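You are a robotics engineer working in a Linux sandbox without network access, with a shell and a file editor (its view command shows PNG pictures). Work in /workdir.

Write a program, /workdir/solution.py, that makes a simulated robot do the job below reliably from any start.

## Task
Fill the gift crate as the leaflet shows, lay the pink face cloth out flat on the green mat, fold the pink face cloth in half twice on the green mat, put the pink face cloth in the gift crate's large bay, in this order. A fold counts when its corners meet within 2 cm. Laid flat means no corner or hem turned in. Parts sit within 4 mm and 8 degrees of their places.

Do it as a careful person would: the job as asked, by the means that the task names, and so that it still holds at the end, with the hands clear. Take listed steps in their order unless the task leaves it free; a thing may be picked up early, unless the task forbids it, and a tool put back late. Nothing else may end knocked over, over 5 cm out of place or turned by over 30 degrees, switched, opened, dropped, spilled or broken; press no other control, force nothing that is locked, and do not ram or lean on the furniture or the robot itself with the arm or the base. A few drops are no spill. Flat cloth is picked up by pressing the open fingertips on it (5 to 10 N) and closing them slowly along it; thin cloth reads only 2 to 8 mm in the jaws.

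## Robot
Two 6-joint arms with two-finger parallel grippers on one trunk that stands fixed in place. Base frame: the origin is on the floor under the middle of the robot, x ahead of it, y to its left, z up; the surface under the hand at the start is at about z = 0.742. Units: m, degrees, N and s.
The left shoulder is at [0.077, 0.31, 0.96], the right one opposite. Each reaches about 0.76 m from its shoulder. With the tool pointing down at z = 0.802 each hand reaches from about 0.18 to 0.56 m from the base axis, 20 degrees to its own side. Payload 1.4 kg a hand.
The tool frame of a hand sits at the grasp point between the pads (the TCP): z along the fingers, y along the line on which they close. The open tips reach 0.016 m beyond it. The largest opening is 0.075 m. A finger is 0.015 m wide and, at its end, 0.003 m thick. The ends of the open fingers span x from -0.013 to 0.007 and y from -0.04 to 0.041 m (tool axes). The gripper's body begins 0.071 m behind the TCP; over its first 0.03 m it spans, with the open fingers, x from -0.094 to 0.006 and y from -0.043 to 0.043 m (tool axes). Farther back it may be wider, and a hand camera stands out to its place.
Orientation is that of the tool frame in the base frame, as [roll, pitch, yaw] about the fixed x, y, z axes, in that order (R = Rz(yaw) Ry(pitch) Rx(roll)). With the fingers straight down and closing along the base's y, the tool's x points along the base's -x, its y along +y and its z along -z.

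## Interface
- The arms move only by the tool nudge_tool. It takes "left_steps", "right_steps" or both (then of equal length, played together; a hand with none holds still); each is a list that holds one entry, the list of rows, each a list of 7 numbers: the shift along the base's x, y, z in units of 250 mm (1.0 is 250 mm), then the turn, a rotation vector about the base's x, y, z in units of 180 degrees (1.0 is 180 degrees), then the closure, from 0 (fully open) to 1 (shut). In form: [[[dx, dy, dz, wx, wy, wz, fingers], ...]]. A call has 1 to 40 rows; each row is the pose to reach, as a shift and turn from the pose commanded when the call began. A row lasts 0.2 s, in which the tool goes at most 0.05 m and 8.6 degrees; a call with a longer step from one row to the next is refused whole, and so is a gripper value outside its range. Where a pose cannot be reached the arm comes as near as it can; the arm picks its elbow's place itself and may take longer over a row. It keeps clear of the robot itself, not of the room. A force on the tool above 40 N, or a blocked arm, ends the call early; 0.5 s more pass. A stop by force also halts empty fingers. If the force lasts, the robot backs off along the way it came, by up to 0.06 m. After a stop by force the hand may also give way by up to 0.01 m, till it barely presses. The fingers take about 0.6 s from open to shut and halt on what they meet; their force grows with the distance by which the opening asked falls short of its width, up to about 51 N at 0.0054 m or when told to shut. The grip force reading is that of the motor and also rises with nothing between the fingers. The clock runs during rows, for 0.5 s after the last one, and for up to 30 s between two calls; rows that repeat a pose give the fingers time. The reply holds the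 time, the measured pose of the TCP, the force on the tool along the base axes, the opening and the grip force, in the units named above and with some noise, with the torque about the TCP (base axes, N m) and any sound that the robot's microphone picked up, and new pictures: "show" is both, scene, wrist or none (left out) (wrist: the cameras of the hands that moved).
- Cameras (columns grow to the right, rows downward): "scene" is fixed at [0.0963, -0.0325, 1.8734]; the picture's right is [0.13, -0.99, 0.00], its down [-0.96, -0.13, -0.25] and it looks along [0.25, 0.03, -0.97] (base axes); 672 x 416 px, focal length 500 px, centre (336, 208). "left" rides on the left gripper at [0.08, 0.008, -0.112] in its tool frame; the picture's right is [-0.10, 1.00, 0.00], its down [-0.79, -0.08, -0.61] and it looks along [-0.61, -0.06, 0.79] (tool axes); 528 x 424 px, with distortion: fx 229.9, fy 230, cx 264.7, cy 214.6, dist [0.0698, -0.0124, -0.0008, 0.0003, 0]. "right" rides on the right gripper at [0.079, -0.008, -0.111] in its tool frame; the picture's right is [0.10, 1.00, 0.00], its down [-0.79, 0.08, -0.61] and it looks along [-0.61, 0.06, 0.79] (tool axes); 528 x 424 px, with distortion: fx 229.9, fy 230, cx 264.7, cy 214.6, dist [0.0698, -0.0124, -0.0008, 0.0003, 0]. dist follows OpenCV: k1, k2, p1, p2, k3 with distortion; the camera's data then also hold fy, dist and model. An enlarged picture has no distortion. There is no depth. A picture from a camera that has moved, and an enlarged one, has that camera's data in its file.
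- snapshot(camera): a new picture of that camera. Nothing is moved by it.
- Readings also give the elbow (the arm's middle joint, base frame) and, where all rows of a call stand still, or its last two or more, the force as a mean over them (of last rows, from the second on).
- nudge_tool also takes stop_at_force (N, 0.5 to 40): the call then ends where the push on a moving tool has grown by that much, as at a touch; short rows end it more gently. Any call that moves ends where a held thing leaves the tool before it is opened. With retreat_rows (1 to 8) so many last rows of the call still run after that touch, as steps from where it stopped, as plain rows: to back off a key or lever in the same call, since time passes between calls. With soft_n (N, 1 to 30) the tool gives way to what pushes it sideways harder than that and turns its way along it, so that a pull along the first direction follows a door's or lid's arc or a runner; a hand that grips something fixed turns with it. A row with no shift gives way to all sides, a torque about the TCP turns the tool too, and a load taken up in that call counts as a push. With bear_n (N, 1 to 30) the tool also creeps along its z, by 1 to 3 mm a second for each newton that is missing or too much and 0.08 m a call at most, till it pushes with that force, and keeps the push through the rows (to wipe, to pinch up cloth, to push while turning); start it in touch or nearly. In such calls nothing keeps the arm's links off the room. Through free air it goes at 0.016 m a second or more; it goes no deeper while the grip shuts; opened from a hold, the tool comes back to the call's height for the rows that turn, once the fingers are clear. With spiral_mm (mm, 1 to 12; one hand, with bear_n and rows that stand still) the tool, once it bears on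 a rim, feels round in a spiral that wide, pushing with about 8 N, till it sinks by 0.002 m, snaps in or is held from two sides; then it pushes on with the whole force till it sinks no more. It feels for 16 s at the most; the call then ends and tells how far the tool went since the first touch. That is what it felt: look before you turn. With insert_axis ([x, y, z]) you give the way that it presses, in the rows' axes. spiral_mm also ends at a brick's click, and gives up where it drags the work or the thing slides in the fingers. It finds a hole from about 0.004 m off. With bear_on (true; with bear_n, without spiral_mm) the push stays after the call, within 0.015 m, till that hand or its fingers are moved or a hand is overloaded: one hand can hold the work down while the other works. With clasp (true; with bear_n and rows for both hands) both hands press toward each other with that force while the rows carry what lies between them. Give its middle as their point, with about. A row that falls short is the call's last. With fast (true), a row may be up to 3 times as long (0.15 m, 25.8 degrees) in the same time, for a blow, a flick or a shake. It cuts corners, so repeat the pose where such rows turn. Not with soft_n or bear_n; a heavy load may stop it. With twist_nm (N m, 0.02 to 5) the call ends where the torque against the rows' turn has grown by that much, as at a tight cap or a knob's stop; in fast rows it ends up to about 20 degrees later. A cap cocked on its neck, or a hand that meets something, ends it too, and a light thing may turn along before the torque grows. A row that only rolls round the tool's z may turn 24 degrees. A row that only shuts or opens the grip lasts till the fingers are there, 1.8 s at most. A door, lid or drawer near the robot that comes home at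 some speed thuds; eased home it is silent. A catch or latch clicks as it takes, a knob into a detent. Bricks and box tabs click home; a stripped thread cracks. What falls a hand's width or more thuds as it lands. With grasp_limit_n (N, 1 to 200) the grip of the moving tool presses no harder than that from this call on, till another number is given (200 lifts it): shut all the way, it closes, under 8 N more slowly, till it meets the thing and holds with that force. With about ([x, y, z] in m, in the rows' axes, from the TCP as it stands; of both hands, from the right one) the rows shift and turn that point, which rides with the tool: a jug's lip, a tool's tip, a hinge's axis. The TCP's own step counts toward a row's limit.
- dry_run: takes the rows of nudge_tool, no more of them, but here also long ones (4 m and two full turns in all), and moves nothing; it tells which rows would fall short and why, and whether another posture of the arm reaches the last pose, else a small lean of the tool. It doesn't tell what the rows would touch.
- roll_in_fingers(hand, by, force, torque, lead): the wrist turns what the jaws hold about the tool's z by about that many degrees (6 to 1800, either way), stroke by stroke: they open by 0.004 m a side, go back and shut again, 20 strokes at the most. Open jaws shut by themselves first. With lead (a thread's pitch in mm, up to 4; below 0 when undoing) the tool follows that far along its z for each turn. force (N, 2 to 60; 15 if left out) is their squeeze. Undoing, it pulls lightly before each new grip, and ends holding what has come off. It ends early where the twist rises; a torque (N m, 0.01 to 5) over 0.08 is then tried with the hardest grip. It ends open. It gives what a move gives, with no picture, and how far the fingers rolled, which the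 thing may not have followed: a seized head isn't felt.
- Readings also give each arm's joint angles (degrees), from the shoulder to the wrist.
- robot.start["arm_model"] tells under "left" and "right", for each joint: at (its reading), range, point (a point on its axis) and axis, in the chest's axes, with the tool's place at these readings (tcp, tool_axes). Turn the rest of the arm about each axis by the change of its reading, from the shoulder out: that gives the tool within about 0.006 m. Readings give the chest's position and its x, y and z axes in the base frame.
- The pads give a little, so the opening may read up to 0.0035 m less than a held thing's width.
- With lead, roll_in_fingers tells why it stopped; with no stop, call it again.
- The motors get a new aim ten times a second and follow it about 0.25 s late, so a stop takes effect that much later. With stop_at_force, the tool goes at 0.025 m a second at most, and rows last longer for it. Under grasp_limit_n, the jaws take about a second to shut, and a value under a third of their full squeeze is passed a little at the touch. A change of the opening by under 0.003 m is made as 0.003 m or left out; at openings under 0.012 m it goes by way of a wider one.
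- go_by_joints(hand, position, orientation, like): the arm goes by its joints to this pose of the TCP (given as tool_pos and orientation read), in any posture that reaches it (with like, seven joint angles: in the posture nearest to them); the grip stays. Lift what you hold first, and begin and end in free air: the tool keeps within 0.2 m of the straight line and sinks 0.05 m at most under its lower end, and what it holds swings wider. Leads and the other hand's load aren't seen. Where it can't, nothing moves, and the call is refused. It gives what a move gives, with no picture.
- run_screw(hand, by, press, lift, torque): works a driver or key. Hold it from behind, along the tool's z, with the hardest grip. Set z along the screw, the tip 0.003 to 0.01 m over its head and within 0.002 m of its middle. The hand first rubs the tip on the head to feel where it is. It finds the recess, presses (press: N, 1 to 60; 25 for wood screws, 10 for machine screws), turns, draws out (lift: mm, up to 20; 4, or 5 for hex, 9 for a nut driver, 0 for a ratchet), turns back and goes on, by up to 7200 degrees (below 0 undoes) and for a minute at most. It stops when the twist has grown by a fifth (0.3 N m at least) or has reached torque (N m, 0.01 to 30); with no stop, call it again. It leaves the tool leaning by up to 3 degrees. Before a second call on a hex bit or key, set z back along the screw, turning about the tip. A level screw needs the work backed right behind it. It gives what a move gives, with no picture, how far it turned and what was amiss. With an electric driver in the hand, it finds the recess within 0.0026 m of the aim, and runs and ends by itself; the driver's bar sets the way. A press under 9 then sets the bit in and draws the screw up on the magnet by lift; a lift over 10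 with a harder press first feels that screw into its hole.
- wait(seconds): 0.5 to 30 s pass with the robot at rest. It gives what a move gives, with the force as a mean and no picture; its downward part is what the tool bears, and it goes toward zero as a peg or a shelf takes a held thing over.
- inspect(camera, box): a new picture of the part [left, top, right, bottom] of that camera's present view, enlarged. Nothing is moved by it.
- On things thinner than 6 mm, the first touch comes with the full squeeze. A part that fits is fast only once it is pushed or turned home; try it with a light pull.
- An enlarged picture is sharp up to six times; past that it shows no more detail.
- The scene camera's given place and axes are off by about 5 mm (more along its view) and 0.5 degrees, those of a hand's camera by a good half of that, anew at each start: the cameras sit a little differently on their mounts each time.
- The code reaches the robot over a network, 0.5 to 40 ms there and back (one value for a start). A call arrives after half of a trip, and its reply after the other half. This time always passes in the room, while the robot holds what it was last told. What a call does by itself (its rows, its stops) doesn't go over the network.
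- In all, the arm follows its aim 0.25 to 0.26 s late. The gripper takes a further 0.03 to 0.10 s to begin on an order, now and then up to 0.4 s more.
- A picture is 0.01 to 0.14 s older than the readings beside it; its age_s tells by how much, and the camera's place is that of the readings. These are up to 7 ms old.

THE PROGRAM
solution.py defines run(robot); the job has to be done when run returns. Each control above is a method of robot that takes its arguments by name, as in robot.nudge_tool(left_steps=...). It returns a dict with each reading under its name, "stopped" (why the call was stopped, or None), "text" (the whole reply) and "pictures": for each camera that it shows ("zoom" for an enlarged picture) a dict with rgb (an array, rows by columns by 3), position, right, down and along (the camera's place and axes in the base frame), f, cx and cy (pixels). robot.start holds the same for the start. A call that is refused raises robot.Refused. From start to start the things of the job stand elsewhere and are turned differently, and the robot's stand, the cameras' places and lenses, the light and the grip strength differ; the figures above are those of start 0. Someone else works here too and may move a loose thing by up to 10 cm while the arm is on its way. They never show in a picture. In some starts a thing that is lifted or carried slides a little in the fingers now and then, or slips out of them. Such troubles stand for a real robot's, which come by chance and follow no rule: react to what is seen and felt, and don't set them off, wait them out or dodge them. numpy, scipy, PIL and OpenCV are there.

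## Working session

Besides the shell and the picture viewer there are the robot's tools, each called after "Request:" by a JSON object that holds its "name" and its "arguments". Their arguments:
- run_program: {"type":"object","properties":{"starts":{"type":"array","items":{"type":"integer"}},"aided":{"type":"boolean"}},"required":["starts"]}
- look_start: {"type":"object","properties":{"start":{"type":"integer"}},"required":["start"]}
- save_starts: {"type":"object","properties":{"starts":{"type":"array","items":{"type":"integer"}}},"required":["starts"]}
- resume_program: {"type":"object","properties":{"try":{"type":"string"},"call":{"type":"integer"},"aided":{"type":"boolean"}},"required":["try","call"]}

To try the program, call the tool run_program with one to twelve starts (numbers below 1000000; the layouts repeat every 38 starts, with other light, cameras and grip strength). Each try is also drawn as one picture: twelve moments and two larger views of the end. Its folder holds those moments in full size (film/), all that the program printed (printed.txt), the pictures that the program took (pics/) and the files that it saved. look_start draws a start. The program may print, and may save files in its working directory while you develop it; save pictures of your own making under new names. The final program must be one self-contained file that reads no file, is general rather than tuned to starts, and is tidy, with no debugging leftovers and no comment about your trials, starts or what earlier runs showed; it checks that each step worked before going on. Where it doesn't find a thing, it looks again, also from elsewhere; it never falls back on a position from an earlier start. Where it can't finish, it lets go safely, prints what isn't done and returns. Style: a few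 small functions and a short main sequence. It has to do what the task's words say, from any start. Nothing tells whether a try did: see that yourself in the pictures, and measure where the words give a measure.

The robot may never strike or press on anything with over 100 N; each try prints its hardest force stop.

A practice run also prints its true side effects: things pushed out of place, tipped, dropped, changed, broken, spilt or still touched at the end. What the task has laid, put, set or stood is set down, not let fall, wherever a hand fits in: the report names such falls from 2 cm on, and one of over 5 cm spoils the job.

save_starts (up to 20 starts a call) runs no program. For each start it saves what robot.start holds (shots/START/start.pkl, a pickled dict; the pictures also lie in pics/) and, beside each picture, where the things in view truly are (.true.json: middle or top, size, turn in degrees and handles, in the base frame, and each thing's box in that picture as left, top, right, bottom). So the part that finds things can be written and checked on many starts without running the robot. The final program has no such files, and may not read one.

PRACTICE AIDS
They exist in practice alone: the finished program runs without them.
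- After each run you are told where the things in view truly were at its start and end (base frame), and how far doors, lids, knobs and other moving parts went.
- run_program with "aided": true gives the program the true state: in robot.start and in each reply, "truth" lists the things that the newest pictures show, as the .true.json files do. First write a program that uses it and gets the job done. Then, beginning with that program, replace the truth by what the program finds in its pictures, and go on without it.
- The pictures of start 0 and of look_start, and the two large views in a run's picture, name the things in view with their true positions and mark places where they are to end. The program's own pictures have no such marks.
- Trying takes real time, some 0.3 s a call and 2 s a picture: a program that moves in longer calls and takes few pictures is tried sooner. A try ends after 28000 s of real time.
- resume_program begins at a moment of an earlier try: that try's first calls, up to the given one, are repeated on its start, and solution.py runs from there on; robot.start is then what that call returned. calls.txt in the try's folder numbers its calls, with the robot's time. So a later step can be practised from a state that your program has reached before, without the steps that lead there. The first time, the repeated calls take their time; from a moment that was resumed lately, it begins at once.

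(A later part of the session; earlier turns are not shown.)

```bash
cd /workdir && ls && wc -l src/*.py dev/*.py && cat mk.sh && cat src/i_fold.py
```

```text
__pycache__
dev
mk.sh
pics
runs
shots
solution.py
src
start0
tmp
    95 src/a_geometry.py
   223 src/b_view.py
   169 src/c_arm.py
   332 src/d_rig.py
   208 src/e_things.py
    89 src/f_bench.py
   336 src/g_parts.py
    92 src/h_cloth.py
   233 src/i_fold.py
    60 dev/base.py
    10 dev/c1.py
    19 dev/c2.py
    45 dev/cl.py
    83 dev/dbg.py
    19 dev/e1.py
     3 dev/e10.py
    16 dev/e11.py
    12 dev/e12.py
    29 dev/e13.py
    16 dev/e14.py
    20 dev/e2.py
    13 dev/e3.py
    12 dev/e4.py
    10 dev/e5.py
    15 dev/e6.py
    21 dev/e7.py
    17 dev/e8.py
    17 dev/e9.py
    37 dev/kin.py
     5 dev/p1.py
  2256 total
#!/bin/bash
cd /workdir; cat src/*.py > solution.py; for f in "$@"; do cat dev/$f.py >> solution.py; done; python3 -m py_compile solution.py


# ---------------------------------------------------------------- handling the cloth

@dataclass
class Pinch:
    """Where a hand sets its open fingers down. Given an outward way, only the finger on that side moves, and the
    hand rolls by up to scoop degrees to keep it on the mat."""
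    goal: Goal
    outward: np.ndarray = field(default_factory=lambda: np.zeros(2))
    scoop: float = 0.0


def tips_of(rig, arm):
    position, turn = rig.pose(arm)
    return position + TIP * turn[:, 2]


def tips_ease(bench, arm, goal):
    """The room (m) that a hand has at this goal, up to what is enough; a degree to a joint's limit counts as 1 mm."""
    rig = bench.rig
    if arm.slack(goal.position, goal.turn) < -12:
        return 0.001 * arm.slack(goal.position, goal.turn)
    read = rig.reading(arm, goal.position, goal.turn)
    points, radii = hand_points(goal.position, goal.turn, 0.05)
    over_crate = (abs((points - bench.crate.position) @ bench.crate.axes)[:, :2] < CRATE_SIZE / 2).all(1)
    free = np.maximum(np.maximum(points[:, 2] - 0.812, 0.04 - rig.off_mat(points)), over_crate)
    room = np.min([free, rig.off_leaflets(points) + 0.008] + [part.distance(points) for part in bench.seated], 0) - radii
    return min(room.min(), off_stand(*read, 0.05), 0.001 * arm.slack(*read), 0.006)


def best_goal(bench, arm, tips, yaw, lean, askew=30, tilt=np.eye(3)):
    """A goal for the fingertips with about this yaw and lean, as reach and room allow, and a score for it."""
    best = (-1.0, None)
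    ways = itertools.product(np.arange(-askew, askew + 1, 7.5), np.arange(-10, 46, 5))
    for cost, turned, leaning in sorted((3e-5 * abs(t) + 6e-5 * abs(l - lean), t, l) for t, l in ways):
        if 0.006 - cost <= best[0]:
            break
        turn = tilt @ fingers_down(yaw + turned, leaning)
        goal = Goal(tips - TIP * turn[:, 2], turn)
        best = max(best, (tips_ease(bench, arm, goal) - cost, goal), key=lambda pair: pair[0])
    return best


def dip(outward, scoop, gap=0.0):
    """The roll, of up to scoop degrees, that sets the outer fingertip lower than the inner one by four pressed layers."""
    return rot(min(np.arcsin(0.011 / max(gap, 0.011)), np.radians(scoop)) * np.cross(UP, at(outward, 0)))


def finger_rows(arm, outward, opening, count, scoop=0.0):
    """Rows that bring the fingers to an opening while the inner one stays where it is."""
    inner = np.sign(arm.turn[:2, 1] @ outward) * np.array([0, -0.5, 0])
    still, rows = arm.position + arm.turn @ (inner * arm.gap + TIP * UP), []
    for gap in np.linspace(arm.gap, opening, count):
        turn = dip(outward, scoop, gap) @ dip(outward, scoop, arm.gap).T @ arm.turn
        rows.append((still - turn @ (inner * gap + TIP * UP), turn, gap))
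    return in_steps({arm: rows}, 0.04, 0.14)[arm]


def holds_cloth(arm):
    return arm.opening == 0 and arm.gap > 0.0015


def pinch(rig, cloth, pinches, opening, layers=1):
    """Press the open fingertips on the cloth and shut them. Returns where each hand set down, or None if one has nothing."""
    for arm in rig.arms:
        if arm not in pinches:
            rig.park(arm)
    goals = {arm: one.goal for arm, one in pinches.items()}
    for arm, goal in goals.items():
        rig.travel(arm, goal.position + 0.065 * UP, goal.turn, opening, floor=0.8)
    if cloth.has_moved(rig, [rig.look(arm.name) for arm in goals] + [rig.look("scene", at(cloth.outline, MAT_Z))]):
        note(rig, 'cloth has moved')
        return None
    rig.settle({arm: Goal(goal.position + (0.013 + LAYER * layers) * UP, goal.turn) for arm, goal in goals.items()}, 0.002)
    for arm in goals:
        for force in (4, 7):
            if tips_of(rig, arm)[2] > MAT_Z + 0.006 + LAYER * layers:
                rig.shift(arm, (MAT_Z - 0.015 - tips_of(rig, arm)[2]) * UP, stop_at_force=force)
    brief(rig, ' touch', list(goals))
    places = {arm: tips_of(rig, arm)[:2] for arm in goals}
    for _ in range(3):
        rows = {arm: finger_rows(arm, one.outward, 0, 11, one.scoop) for arm, one in pinches.items()}
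        if not rig.play({arm: path[:1] * 2 + path for arm, path in rows.items()}, bear_n=7, insert_axis=[0, 0, -1]):
            break
    brief(rig, ' shut', list(goals))
    if all(holds_cloth(arm) and arm.gap < 0.008 + 0.003 * layers for arm in goals):
        return places
    release(rig, goals)
    return None


def draw(bench, paths, askew=30, tilt=np.eye(3)):
    """Move the fingertips along paths of (place, yaw, lean), by hand."""
    bench.rig.move({arm: [best_goal(bench, arm, *stop, askew, tilt)[1] for stop in path] for arm, path in paths.items()}, 0.08)
    brief(bench.rig, ' draw', list(paths))


def release(rig, arms, opening=OPEN, ahead=np.zeros(2), brush=0.0):
    """Open the fingers so that only the one ahead moves, brush on that way over the cloth, and lift them."""
    rig.play({arm: [(p + 0.002 * UP, turn, gap) for p, turn, gap in finger_rows(arm, ahead, opening, 6)] for arm in arms})
    film(rig, 'open')
    rig.through({arm: [(arm.position + at(brush * ahead, rise), arm.turn, opening) for rise in (0.004, 0.08)] for arm in arms}, 0.08)


def folding_place(rig):
    """Where on the mat the open cloth is best reached: not too near the robot, and a little to one side."""
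    wanted = np.array([0.4, 0.07 if rig.mat[1] > 0 else -0.07])
    return rig.on_mat(*np.clip((wanted - rig.mat) @ spin(rig.mat_yaw)[:2, :2], [-0.025, -0.02], [0.04, 0.045]))


def corner_grips(bench, cloth, inset):
    """Pinches of two corners that seem to share a side, the most promising first, each pair with the side it faces:
    1 away from the robot, -1 toward it."""
    found = []
    for left, right in itertools.permutations(cloth.bare_corners(), 2):
        across, yaw = length(left.place - right.place), wrap(bearing(left.place - right.place) - 90)
        sides = (cloth.outline - left.place) @ heading(yaw)
        if 0.11 < across < CLOTH + 0.012 and abs(yaw) < 100:
            goals = [best_goal(bench, arm, at(corner.place + inset * corner.inward, MAT_Z + 0.003), yaw, 20, 45)
                     for arm, corner in zip(bench.rig.arms, (left, right))]
            score = 2 * (left.score + right.score) + 4 * across - 3 * min(sides.max(), -sides.min()) + 30 * min(s for s, _ in goals)
            facing = 1 if sides.mean() < 0 else -1
            found.append((score + 0.1 * facing, facing, {arm: Pinch(goal) for arm, (_, goal) in zip(bench.rig.arms, goals)}))
    note(bench.rig, 'grips ' + str([(round(float(s), 2), f) for s, f, _ in sorted(found, key=lambda pair: -pair[0])[:4]]))
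    return [grip[1:] for grip in sorted(found, key=lambda grip: -grip[0])]


def spread(bench, cloth, misses):
    """Lift the cloth by two corners, and lay it down again with these ahead. Each earlier miss alters the pinch."""
    rig, size = bench.rig, (0.8, 1.0)[misses % 2]
    grips = corner_grips(bench, cloth, 0.032 * size)
    facing, pinches = grips[misses // 2 % len(grips)]
    if not pinch(rig, cloth, pinches, 0.05 * size):
        return False
    apart = min(length(tips_of(rig, rig.left) - tips_of(rig, rig.right)) + 0.04, CLOTH - 0.065 * size)
    middle, axes = folding_place(rig), spin(rig.mat_yaw)[:2, :2]
    rig.through({arm: [(arm.position + 0.08 * UP, arm.turn, 0)] for arm in rig.arms}, 0.1)
    for stops in ([(0.02, 1.0), (-0.14, 1.01)], [(-0.09, 0.955), (-0.01, 0.87), (0.07, 0.785), (0.095, 0.768)]):
        draw(bench, {arm: [(at(middle + axes @ [facing * x, arm.side * apart / 2], z), rig.mat_yaw, 10 + 15 * facing)
                           for x, z in stops] for arm in rig.arms})
    release(rig, rig.arms)
    return True


def edge_pinch(bench, arm, edge, outward, depth, opening, yaw, lean, scoop=0.0):
    """A pinch with one finger at this depth from an edge, and the other pushing the edge toward it from outside."""
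    tips = at(edge + (opening / 2 - depth) * outward, MAT_Z + 0.003)
    goal = best_goal(bench, arm, tips, yaw, lean, 15, dip(outward, scoop, opening))[1]
    across = unit(goal.turn[:2, 1]) * np.sign(goal.turn[:2, 1] @ outward)
    goal.position[:2] += opening / 2 * (across - outward)
    return Pinch(goal, across, scoop)


def turn_over(bench, ends, heights, stance, askew):
    """Take the pinched edge in an arc to these ends. stance(arm, share) gives a hand's yaw and lean on the way."""
    paths = {}
    for arm, end in ends.items():
        start = tips_of(bench.rig, arm)[:2]
        paths[arm] = [(at(start + share * (end - start), MAT_Z + height), *stance(arm, share))
                      for share, height in zip((0.04, 0.2, 0.5, 0.8, 0.92, 1.0), heights)]
    for leg in (slice(3), slice(3, 5), slice(5, 6)):
        for arm in paths if leg.start == 5 else []:
            bench.rig.look(arm.name)
        draw(bench, {arm: path[leg] for arm, path in paths.items()}, askew)


def fold_toward_robot(bench, cloth):
    """Fold the open cloth's far corners onto its near ones, with both hands."""
    rig, corners = bench.rig, cloth.frame(bench.rig.mat_yaw)
    ahead = unit(corners[1] + corners[2] - corners[0] - corners[3])
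    yaw, sides = bearing(ahead), {rig.left: corners[[2, 3]], rig.right: corners[[1, 0]]}
    pinches = {arm: edge_pinch(bench, arm, far + 0.014 * heading(yaw - 90 * arm.side), heading(yaw + 15 * arm.side),
                               0.032, 0.04, yaw - 75 * arm.side, 20) for arm, (far, _) in sides.items()}
    places, ends = pinch(rig, cloth, pinches, 0.04), {}
    if not places:
        return False
    for arm, (far, near) in sides.items():
        held = places[arm] - 0.02 * pinches[arm].outward - far
        ends[arm] = near + held + (0.011 - 2 * held @ ahead) * ahead + 0.001 * heading(yaw - 90)
    turn_over(bench, ends, (0.03, 0.07, 0.09, 0.055, 0.028, 0.022), lambda arm, share: (yaw - arm.side * (75 + 20 * share), 20), 30)
    film(rig, 'fold1')
    release(rig, rig.arms, 0.05, -ahead, 0.03)
    return True


def fold_to_the_right(bench, cloth, lowest_corners):
    """Fold the halved cloth's left end onto its right one, with the hand that reaches both better."""
    rig, corners = bench.rig, cloth.frame(bench.rig.mat_yaw)[[0, 3]]
    right, left = lowest_corners if length(corners - lowest_corners).max() < 0.022 else corners
    outward = unit(left - right)
    yaw = bearing(outward) - 90
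    edge = left + tune('side', 0.06, 0.042) * heading(yaw)
    arm = min(rig.arms, key=lambda arm: max(arm.distance(edge), arm.distance(edge - 0.22 * outward)))
    one = edge_pinch(bench, arm, edge, outward, 0.037, 0.046, yaw, 10, 4)
    places = pinch(rig, cloth, {arm: one}, 0.046, 2)
    if not places:
        return False
    held = places[arm] - 0.023 * one.outward - left
    end = right + held - (2 * held @ outward + 0.001) * outward
    turn_over(bench, {arm: end}, (0.034, 0.069, 0.089, 0.06, 0.04, 0.034), lambda arm, share: (yaw, 10), 0)
    film(rig, 'fold2')
    release(rig, [arm], 0.055, -outward, 0.035)
    return True


def put_in_bay(bench, cloth):
    """Take the folded cloth by its open edge, and lay it in the crate's large bay."""
    rig, arm, corners = bench.rig, bench.rig.right, cloth.frame(bench.rig.mat_yaw)
    left, right = corners[2:].mean(0), corners[:2].mean(0)
    outward = unit(right - left)
    yaw = bearing(outward) + 90
    if not pinch(rig, cloth, {arm: edge_pinch(bench, arm, right, outward, 0.05, 0.06, yaw, 5, 30)}, 0.06, 4):
        return False
    start, crate = tips_of(rig, arm), bench.crate
    over = crate.place(at(BAY + [0, 0.04], 0.9))
    draw(bench, {arm: [(start + at(-0.01 * outward, 0.04), yaw, 5), (start + at(-0.05 * outward, 0.12), yaw, 5),
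                       (at([over[0], start[1]], 0.9), yaw, 5)]}, askew=0)
    film(rig, 'hang')
    yaw, outward = bearing(crate.axes[:, 0]), -crate.axes[:2, 1]
    stops = [crate.place(at(BAY + [0, y], z)) for y, z in [(0.035, 0.89), (0.035, 0.85), (0.02, 0.81), (-0.005, 0.775), (-0.015, 0.759)]]
    scoop = next((scoop for scoop in range(tune('scoop', 50, 35), 10, -5)
                  if min(best_goal(bench, arm, stop, yaw, 5, 0, dip(outward, scoop))[0] for stop in stops) > 0), 10)
    note(rig, f'scoop {scoop}')
    draw(bench, {arm: [(stop, yaw, 5) for stop in stops[:-1]]}, 0, dip(outward, scoop))
    rig.look(arm.name)
    draw(bench, {arm: [(stops[-1], yaw, 5)]}, 0, dip(outward, scoop))
    film(rig, 'bay')
    rig.play({arm: finger_rows(arm, outward, 0.055, 12, scoop)})
    brief(rig, ' opened', [arm])
    film(rig, 'open')
    rig.shift(arm, 0.08 * UP)
    return True
```

```bash
cd /workdir && cat src/h_cloth.py && cat dev/dbg.py dev/c2.py
```

```text
# ---------------------------------------------------------------- seeing the cloth

CLOTH, LAYER, STEP = 0.26, 0.005, 0.002  # its side, its thickness, and the grid on which it is mapped


def cloth_evidence(rig, view, points, z):
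    """1 where a view shows cloth at points of a level plane, -1 where it shows mat, table or crate, else 0."""
    tints, seen = from_above(view, points, z)
    no_arm = view.hidden.any()
    beside = np.maximum(is_table(tints) * no_arm, is_wood(tints)) * (rig.off_mat(points) > -0.01)
    return seen * (is_pink(tints) - np.maximum(is_green(tints), beside))


@dataclass
class Corner:
    """A corner that lies bare on the mat, the way from it into the cloth, and how clearly it shows."""
    place: np.ndarray
    inward: np.ndarray
    score: float


class Cloth:
    """The cloth's outline as several views show it, and how surely each place is cloth."""

    def __init__(self, rig, views, layers, around):
        self.points, self.heights = grid(around, 0.34, STEP), (MAT_Z + 0.002, MAT_Z + LAYER * layers)
        sights = np.array([cloth_evidence(rig, view, self.points, z) for view in views for z in self.heights])
        self.evidence = np.float32(sights.sum(0) / np.maximum(abs(sights).sum(0), 3))
        mask = cv2.morphologyEx(np.uint8((sights.min(0) > -0.3) & (self.evidence > 0.3)), cv2.MORPH_OPEN, disc(1))
        found = max(cv2.findContours(mask, cv2.RETR_EXTERNAL, cv2.CHAIN_APPROX_NONE)[0], key=cv2.contourArea,
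                    default=np.zeros((1, 1, 2), np.int32))
        self.mask = cv2.drawContours(0 * mask, [found], 0, 1, -1)
        self.outline = self.points[found[:, 0, 1], found[:, 0, 0]]
        self.area, self.middle = self.mask.sum() * STEP ** 2, self.points[self.mask > 0].mean(0)

    def bare_corners(self):
        """The places that look most like a right-angled corner lying flat."""
        around, directions, scores = grid(np.zeros(2), 0.04, STEP), np.arange(0, 360, 7.5), []
        weight = (length(around) > 0.002) * (length(around) < 0.04) / (length(around) + 0.004)
        for direction in directions:
            off = wrap(bearing(np.moveaxis(around, -1, 0)) - direction)
            sectors = [(1, -38, 0), (1, 0, 38), (-1, -100, -54), (-1, 54, 100)]
            kernels = [sign * weight * (off >= low) * (off <= high) for sign, low, high in sectors] + [-weight * (abs(off) > 100)]
            fits = [cv2.filter2D(self.evidence, -1, np.float32(kernel / abs(kernel.sum()))) for kernel in kernels]
            scores.append((2 * np.mean(fits, 0) + np.min(fits, 0)) / 3)
        best, direction = np.max(scores, 0) * cv2.dilate(self.mask, disc(2)), directions[np.argmax(scores, 0)]
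        peaks = (best == ndimage.maximum_filter(best, 15)) & (best > 0.3)
        corners = [Corner(*found) for found in zip(self.points[peaks], heading(direction[peaks]).T, best[peaks])]
        return sorted(corners, key=lambda corner: -corner.score)[:8]

    def frame(self, yaw):
        """The outline's own corners, taken as a rectangle turned about so: near right, far right, far left, near left."""
        turned = cv2.minAreaRect(np.float32(self.outline))[2]
        diagonals = rectangle((2, 2), yaw=yaw + wrap(turned - yaw, 90))
        reach = self.outline @ diagonals.T
        return np.array([self.outline[column > column.max() - 0.0015].mean(0) for column in reach.T]) + diagonals * STEP / 2

    def is_flat(self):
        """Whether it lies open, with no corner or hem turned in."""
        corners = self.frame(0)
        sides = length(corners - np.roll(corners, 1, 0))
        return sides.min() > CLOTH - 0.008 and length(corners[:2] - corners[2:]).min() > 1.414 * CLOTH - 0.008 and (
            self.area > 0.94 * CLOTH ** 2)

    def has_moved(self, rig, views):
        """Whether these views show the mat where the cloth was."""
        inner = self.points[cv2.erode(self.mask, disc(4)) > 0]
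        sights = [np.max([cloth_evidence(rig, view, inner, z) for z in self.heights], 0) for view in views]
        return any((sight < -0.5).sum() * STEP ** 2 > 3e-4 for sight in sights)


def see_cloth(rig, layers, expected):
    """Look at the cloth with all the cameras: within these corners, and again where it reaches beyond them."""
    for _ in range(3):
        views, middle = [], expected.mean(0)
        frame = at(expected + 0.025 * np.sign(expected - middle), MAT_Z)
        for arm in sorted(rig.arms, key=lambda arm: length(arm.position[:2] - middle)):
            rig.park(rig.other(arm))
            views += [rig.look(arm.name) for _ in tour(rig, arm, frame, 2, apart=55)]
        rig.park(arm)
        views.append(rig.look("scene", at(rectangle((0.5, 0.5), middle), MAT_Z)))
        cloth = Cloth(rig, views, layers, middle)
        note_cloth(rig, cloth, views)
        if cloth.area < 0.15 * CLOTH ** 2:
            expected = rig.mat_corners()
        elif (abs(cloth.outline - middle) < abs(expected - middle).max(0) + 0.045).all():
            return cloth
        else:
            expected = cloth.frame(0)
    raise Trouble("the cloth was not found")

# ---- DEV helpers
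import pickle, os
np.set_printoptions(precision=4, suppress=True, linewidth=200)
KEEP_VIEWS=False
def log(*a):
    with open('log.txt','a') as f: print(*a, file=f)
def mm(v): return (np.asarray(v)*1000).round(1).tolist()
def truth(r,name):
    for t in r.get('truth',[]):
        if t['name']==name: return t
class Spy:
    def __init__(s,robot): s.r=robot; s.start=robot.start; s.Refused=robot.Refused; s.n=0; s.last=robot.start; s.T={}; s.note(robot.start); s.clock=0
    def odd(s,k,r):
        t=[l for l in r.get('text','').split('\n') if any(w in l for w in ('short','reach','clear','limit','sound','thud','left the'))]
        if t: log('  TEXT',s.n,k,' | '.join(t)[:400])
    def note(s,r):
        for t in r.get('truth',[]): s.T[t['name']]=t
    def __getattr__(s,k):
        def f(**kw):
            s.n+=1; r=getattr(s.r,k)(**kw); s.last=r; s.note(r); s.odd(k,r); s.clock=r.get('clock',s.clock); return r
        return f
class _P(pickle.Pickler):
    def persistent_id(s,o):
        if isinstance(o,type) and globals().get(o.__name__) is o and o.__module__==Rig.__module__: return o.__name__
        if isinstance(o,type(log)) and globals().get(o.__name__) is o: return o.__name__
        if isinstance(o,Spy): return 'None'
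class _U(pickle.Unpickler):
    def persistent_load(s,k): return globals().get(k)
def dump(o,path):
    with open(path,'wb') as f: _P(f).dump(o)
def undump(path):
    with open(path,'rb') as f: return _U(f).load()
def save_state(rig,name,*extra):
    dump((rig,extra),f'{name}.pkl'); log('STATE',name,'call',rig.robot.n)
def shot(rig,tag,top=0.85):
    P=np.concatenate([at(rig.mat_corners(),z) for z in (MAT_Z,top)])
    v=rig.picture('scene',rig.box('scene',P)); rig.nshot=getattr(rig,'nshot',0)+1
    cv2.imwrite(f's{rig.nshot:02d}_{tag}.png',v.rgb[:,:,::-1].astype(np.uint8)); t=rig.robot.T.get('pink face cloth')
    if t: log('  film',tag,t['lies_open'],t['top_z'],offs(t))
    return t
def brief(rig,tag,arms=None):
    log(tag,(rig.robot.last.get('stopped') or '')[:70] if 'touch' not in tag else '',*[f"{a.name[0]} {mi(rig.pose(a)[0]+TIP*rig.pose(a)[1][:,2])} f{mi(a.force/1000)} gap{a.gap*1000:.1f}" for a in arms or rig.arms])
def note(rig,text,view=None,part=None):
    r=rig.robot; out=f'{r.n:3d} {r.clock:5.0f} {text}'
    t=part and isinstance(r,Spy) and r.T.get(part.name)
    if t and part.position is not None and view is not None:
        off=rig.mat-np.array(r.T['green mat']['top'][:2]); out+=f" err {mm(part.position+part.axes[:,2]*part.size[2]/2-np.array(t['centre'])-np.r_[off,0])} tilt {t['tilt']}"
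    if part is not None and hasattr(part,'fit'): out+=f' fit {part.fit.seen.mean():.1f}/{part.fit.share:.2f}'
    log(out)
    if view is not None and getattr(rig,'last_saved',None)!=r.n:
        rig.last_saved=r.n; im=np.ascontiguousarray(view.rgb[:,:,::-1]).astype(np.uint8)
        if part is not None and part.position is not None:
            for p in view.project(part.outline(view)[::2,0]):
                if abs(p).max()<5000: cv2.circle(im,tuple(np.rint(p*16).astype(int)),10,(0,255,0),-1,cv2.LINE_AA,4)
        cv2.imwrite(f'v{r.n:03d}_{text.split()[0].strip("?")}.jpg',im)
        if KEEP_VIEWS: dump((replace(view,rgb=view.rgb.astype(np.uint8)),part and replace(part),rig.mat,dict(r.T),[(rig.pose(a),a.gap) for a in rig.arms]),f'v{r.n:03d}.pkl')
def film(rig,tag):
    shot(rig,tag,0.95)
def note_cloth(rig,cl,views):
    r=rig.robot; t=r.T.get('pink face cloth'); q=cl.frame(rig.mat_yaw)
    out=f'{r.n:3d} {r.clock:5.0f} CLOTH {cl.area/CLOTH**2:.3f} {'FLAT' if cl.is_flat() else ''} {mi(length(q-np.roll(q,-1,0)))} {mi(length(q[:2]-q[2:]))} mid {mi(cl.middle-rig.mat)}'
    im=cv2.resize(cv2.cvtColor(np.uint8((cl.evidence+1)*60),cv2.COLOR_GRAY2BGR),None,fx=2,fy=2); px=lambda p:(np.asarray(p)-cl.points[0,0])/STEP*2+0.5
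    P=cv2.resize(np.float32(cl.points),None,fx=2,fy=2); acc=[(v.sample(v.rgb,v.project(at(P,0.747))),v.shows(v.project(at(P,0.747)))) for v in views[:-1]]
    im=np.ascontiguousarray((sum(a*s[...,None] for a,s in acc)/np.maximum(sum(s*1. for a,s in acc),1)[...,None])[:,:,::-1].astype(np.uint8))
    for p in px(cl.outline)[::2]: cv2.circle(im,tuple(np.rint(p).astype(int)),0,(255,255,0))
    for p in px(q): cv2.circle(im,tuple(np.rint(p).astype(int)),3,(0,255,0),1)
    if t:
        c=np.array(t['own_corners'])[:,:2]+true_off(rig); d=length(c[:,None]-c[None]); out+=f" | open {t['lies_open']} top {t['top_z']} {offs(t)}"
        for p in px(c): cv2.circle(im,tuple(np.rint(p).astype(int)),2,(0,0,255),-1)
    m=px(cl.middle).astype(int).clip(190,490); cv2.imwrite(f'c{r.n:03d}.png',np.ascontiguousarray(im[m[1]-190:m[1]+190,m[0]-190:m[0]+190].transpose(1,0,2)[::-1,::-1])); log(out)
    dump((rig.mat,[replace(v,rgb=v.rgb.astype(np.uint8)) for v in views],dict(r.T)),f'c{r.n:03d}.pkl')
def true_off(rig):
    if not hasattr(rig,'off'): rig.off=rig.mat-(np.array([t for t in rig.robot.start['truth'] if t['name']=='green mat'][0]['top'][:2]) if any(t['name']=='green mat' for t in rig.robot.start.get('truth',[])) else np.array(rig.robot.T['green mat']['top'][:2]))
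    return rig.off

def mi(v): return str(np.rint(np.asarray(v)*1000).astype(int).tolist()).replace(' ','')
def offs(t):
    c=np.array(t['own_corners'])[:,:2]; d=length(c[:,None]-c[None])
    if t['lies_open']>0.7: return 'd '+mi(d[np.triu_indices(4,1)])
    return f"30{mi(c[3]-c[0])} 21{mi(c[2]-c[1])} 01{mi(c[0]-c[1])} 32{mi(c[3]-c[2])} c1{mi(c[1])}"+(f' MAX {d.max()*1000:.0f}' if d.max()<0.1 else '')
def tune(name,*values):
    v=values[int.from_bytes(os.urandom(2),'big')%len(values)]; log('TUNE',name,v); return v
def cloth_only(robot):
    rig=Rig(Spy(robot)); find_mat(rig); rig.look('scene'); bench=Bench(rig)
    bench.crate=Crate(at(rig.on_mat(-0.025,-0.325),RIM_Z),spin(rig.mat_yaw))
    for p in bench.parts: p.position=bench.crate.place(p.place); bench.seated.append(p)
    return rig,bench
def run(robot):
    rig,bench=cloth_only(robot); where=rectangle((0.25,0.3),rig.mat); misses=0
    for i in range(5):
        cloth=see_cloth(rig,1,where)
        if cloth.is_flat(): break
        if i==4: return
        if spread(bench,cloth,misses): misses=0; where=rectangle((CLOTH+0.02,CLOTH+0.02),folding_place(rig))
        else: misses+=1
    save_state(rig,'flat',bench,cloth); q=cloth.frame(0); low=q[[0,3]]
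    if not fold_toward_robot(bench,cloth): return
    cloth=see_cloth(rig,2,np.array([q[0],(q[0]+q[1])/2,(q[2]+q[3])/2,q[3]])); save_state(rig,'fold1',bench,cloth,low); q=cloth.frame(0)
    if not fold_to_the_right(bench,cloth,low): return
    cloth=see_cloth(rig,4,np.array([q[0],q[1],(q[1]+q[2])/2,(q[0]+q[3])/2])); save_state(rig,'fold2',bench,cloth)
    if put_in_bay(bench,cloth): see_cloth(rig,4,rectangle((0.14,0.14),bench.crate.place(at(BAY,0))[:2]))
```

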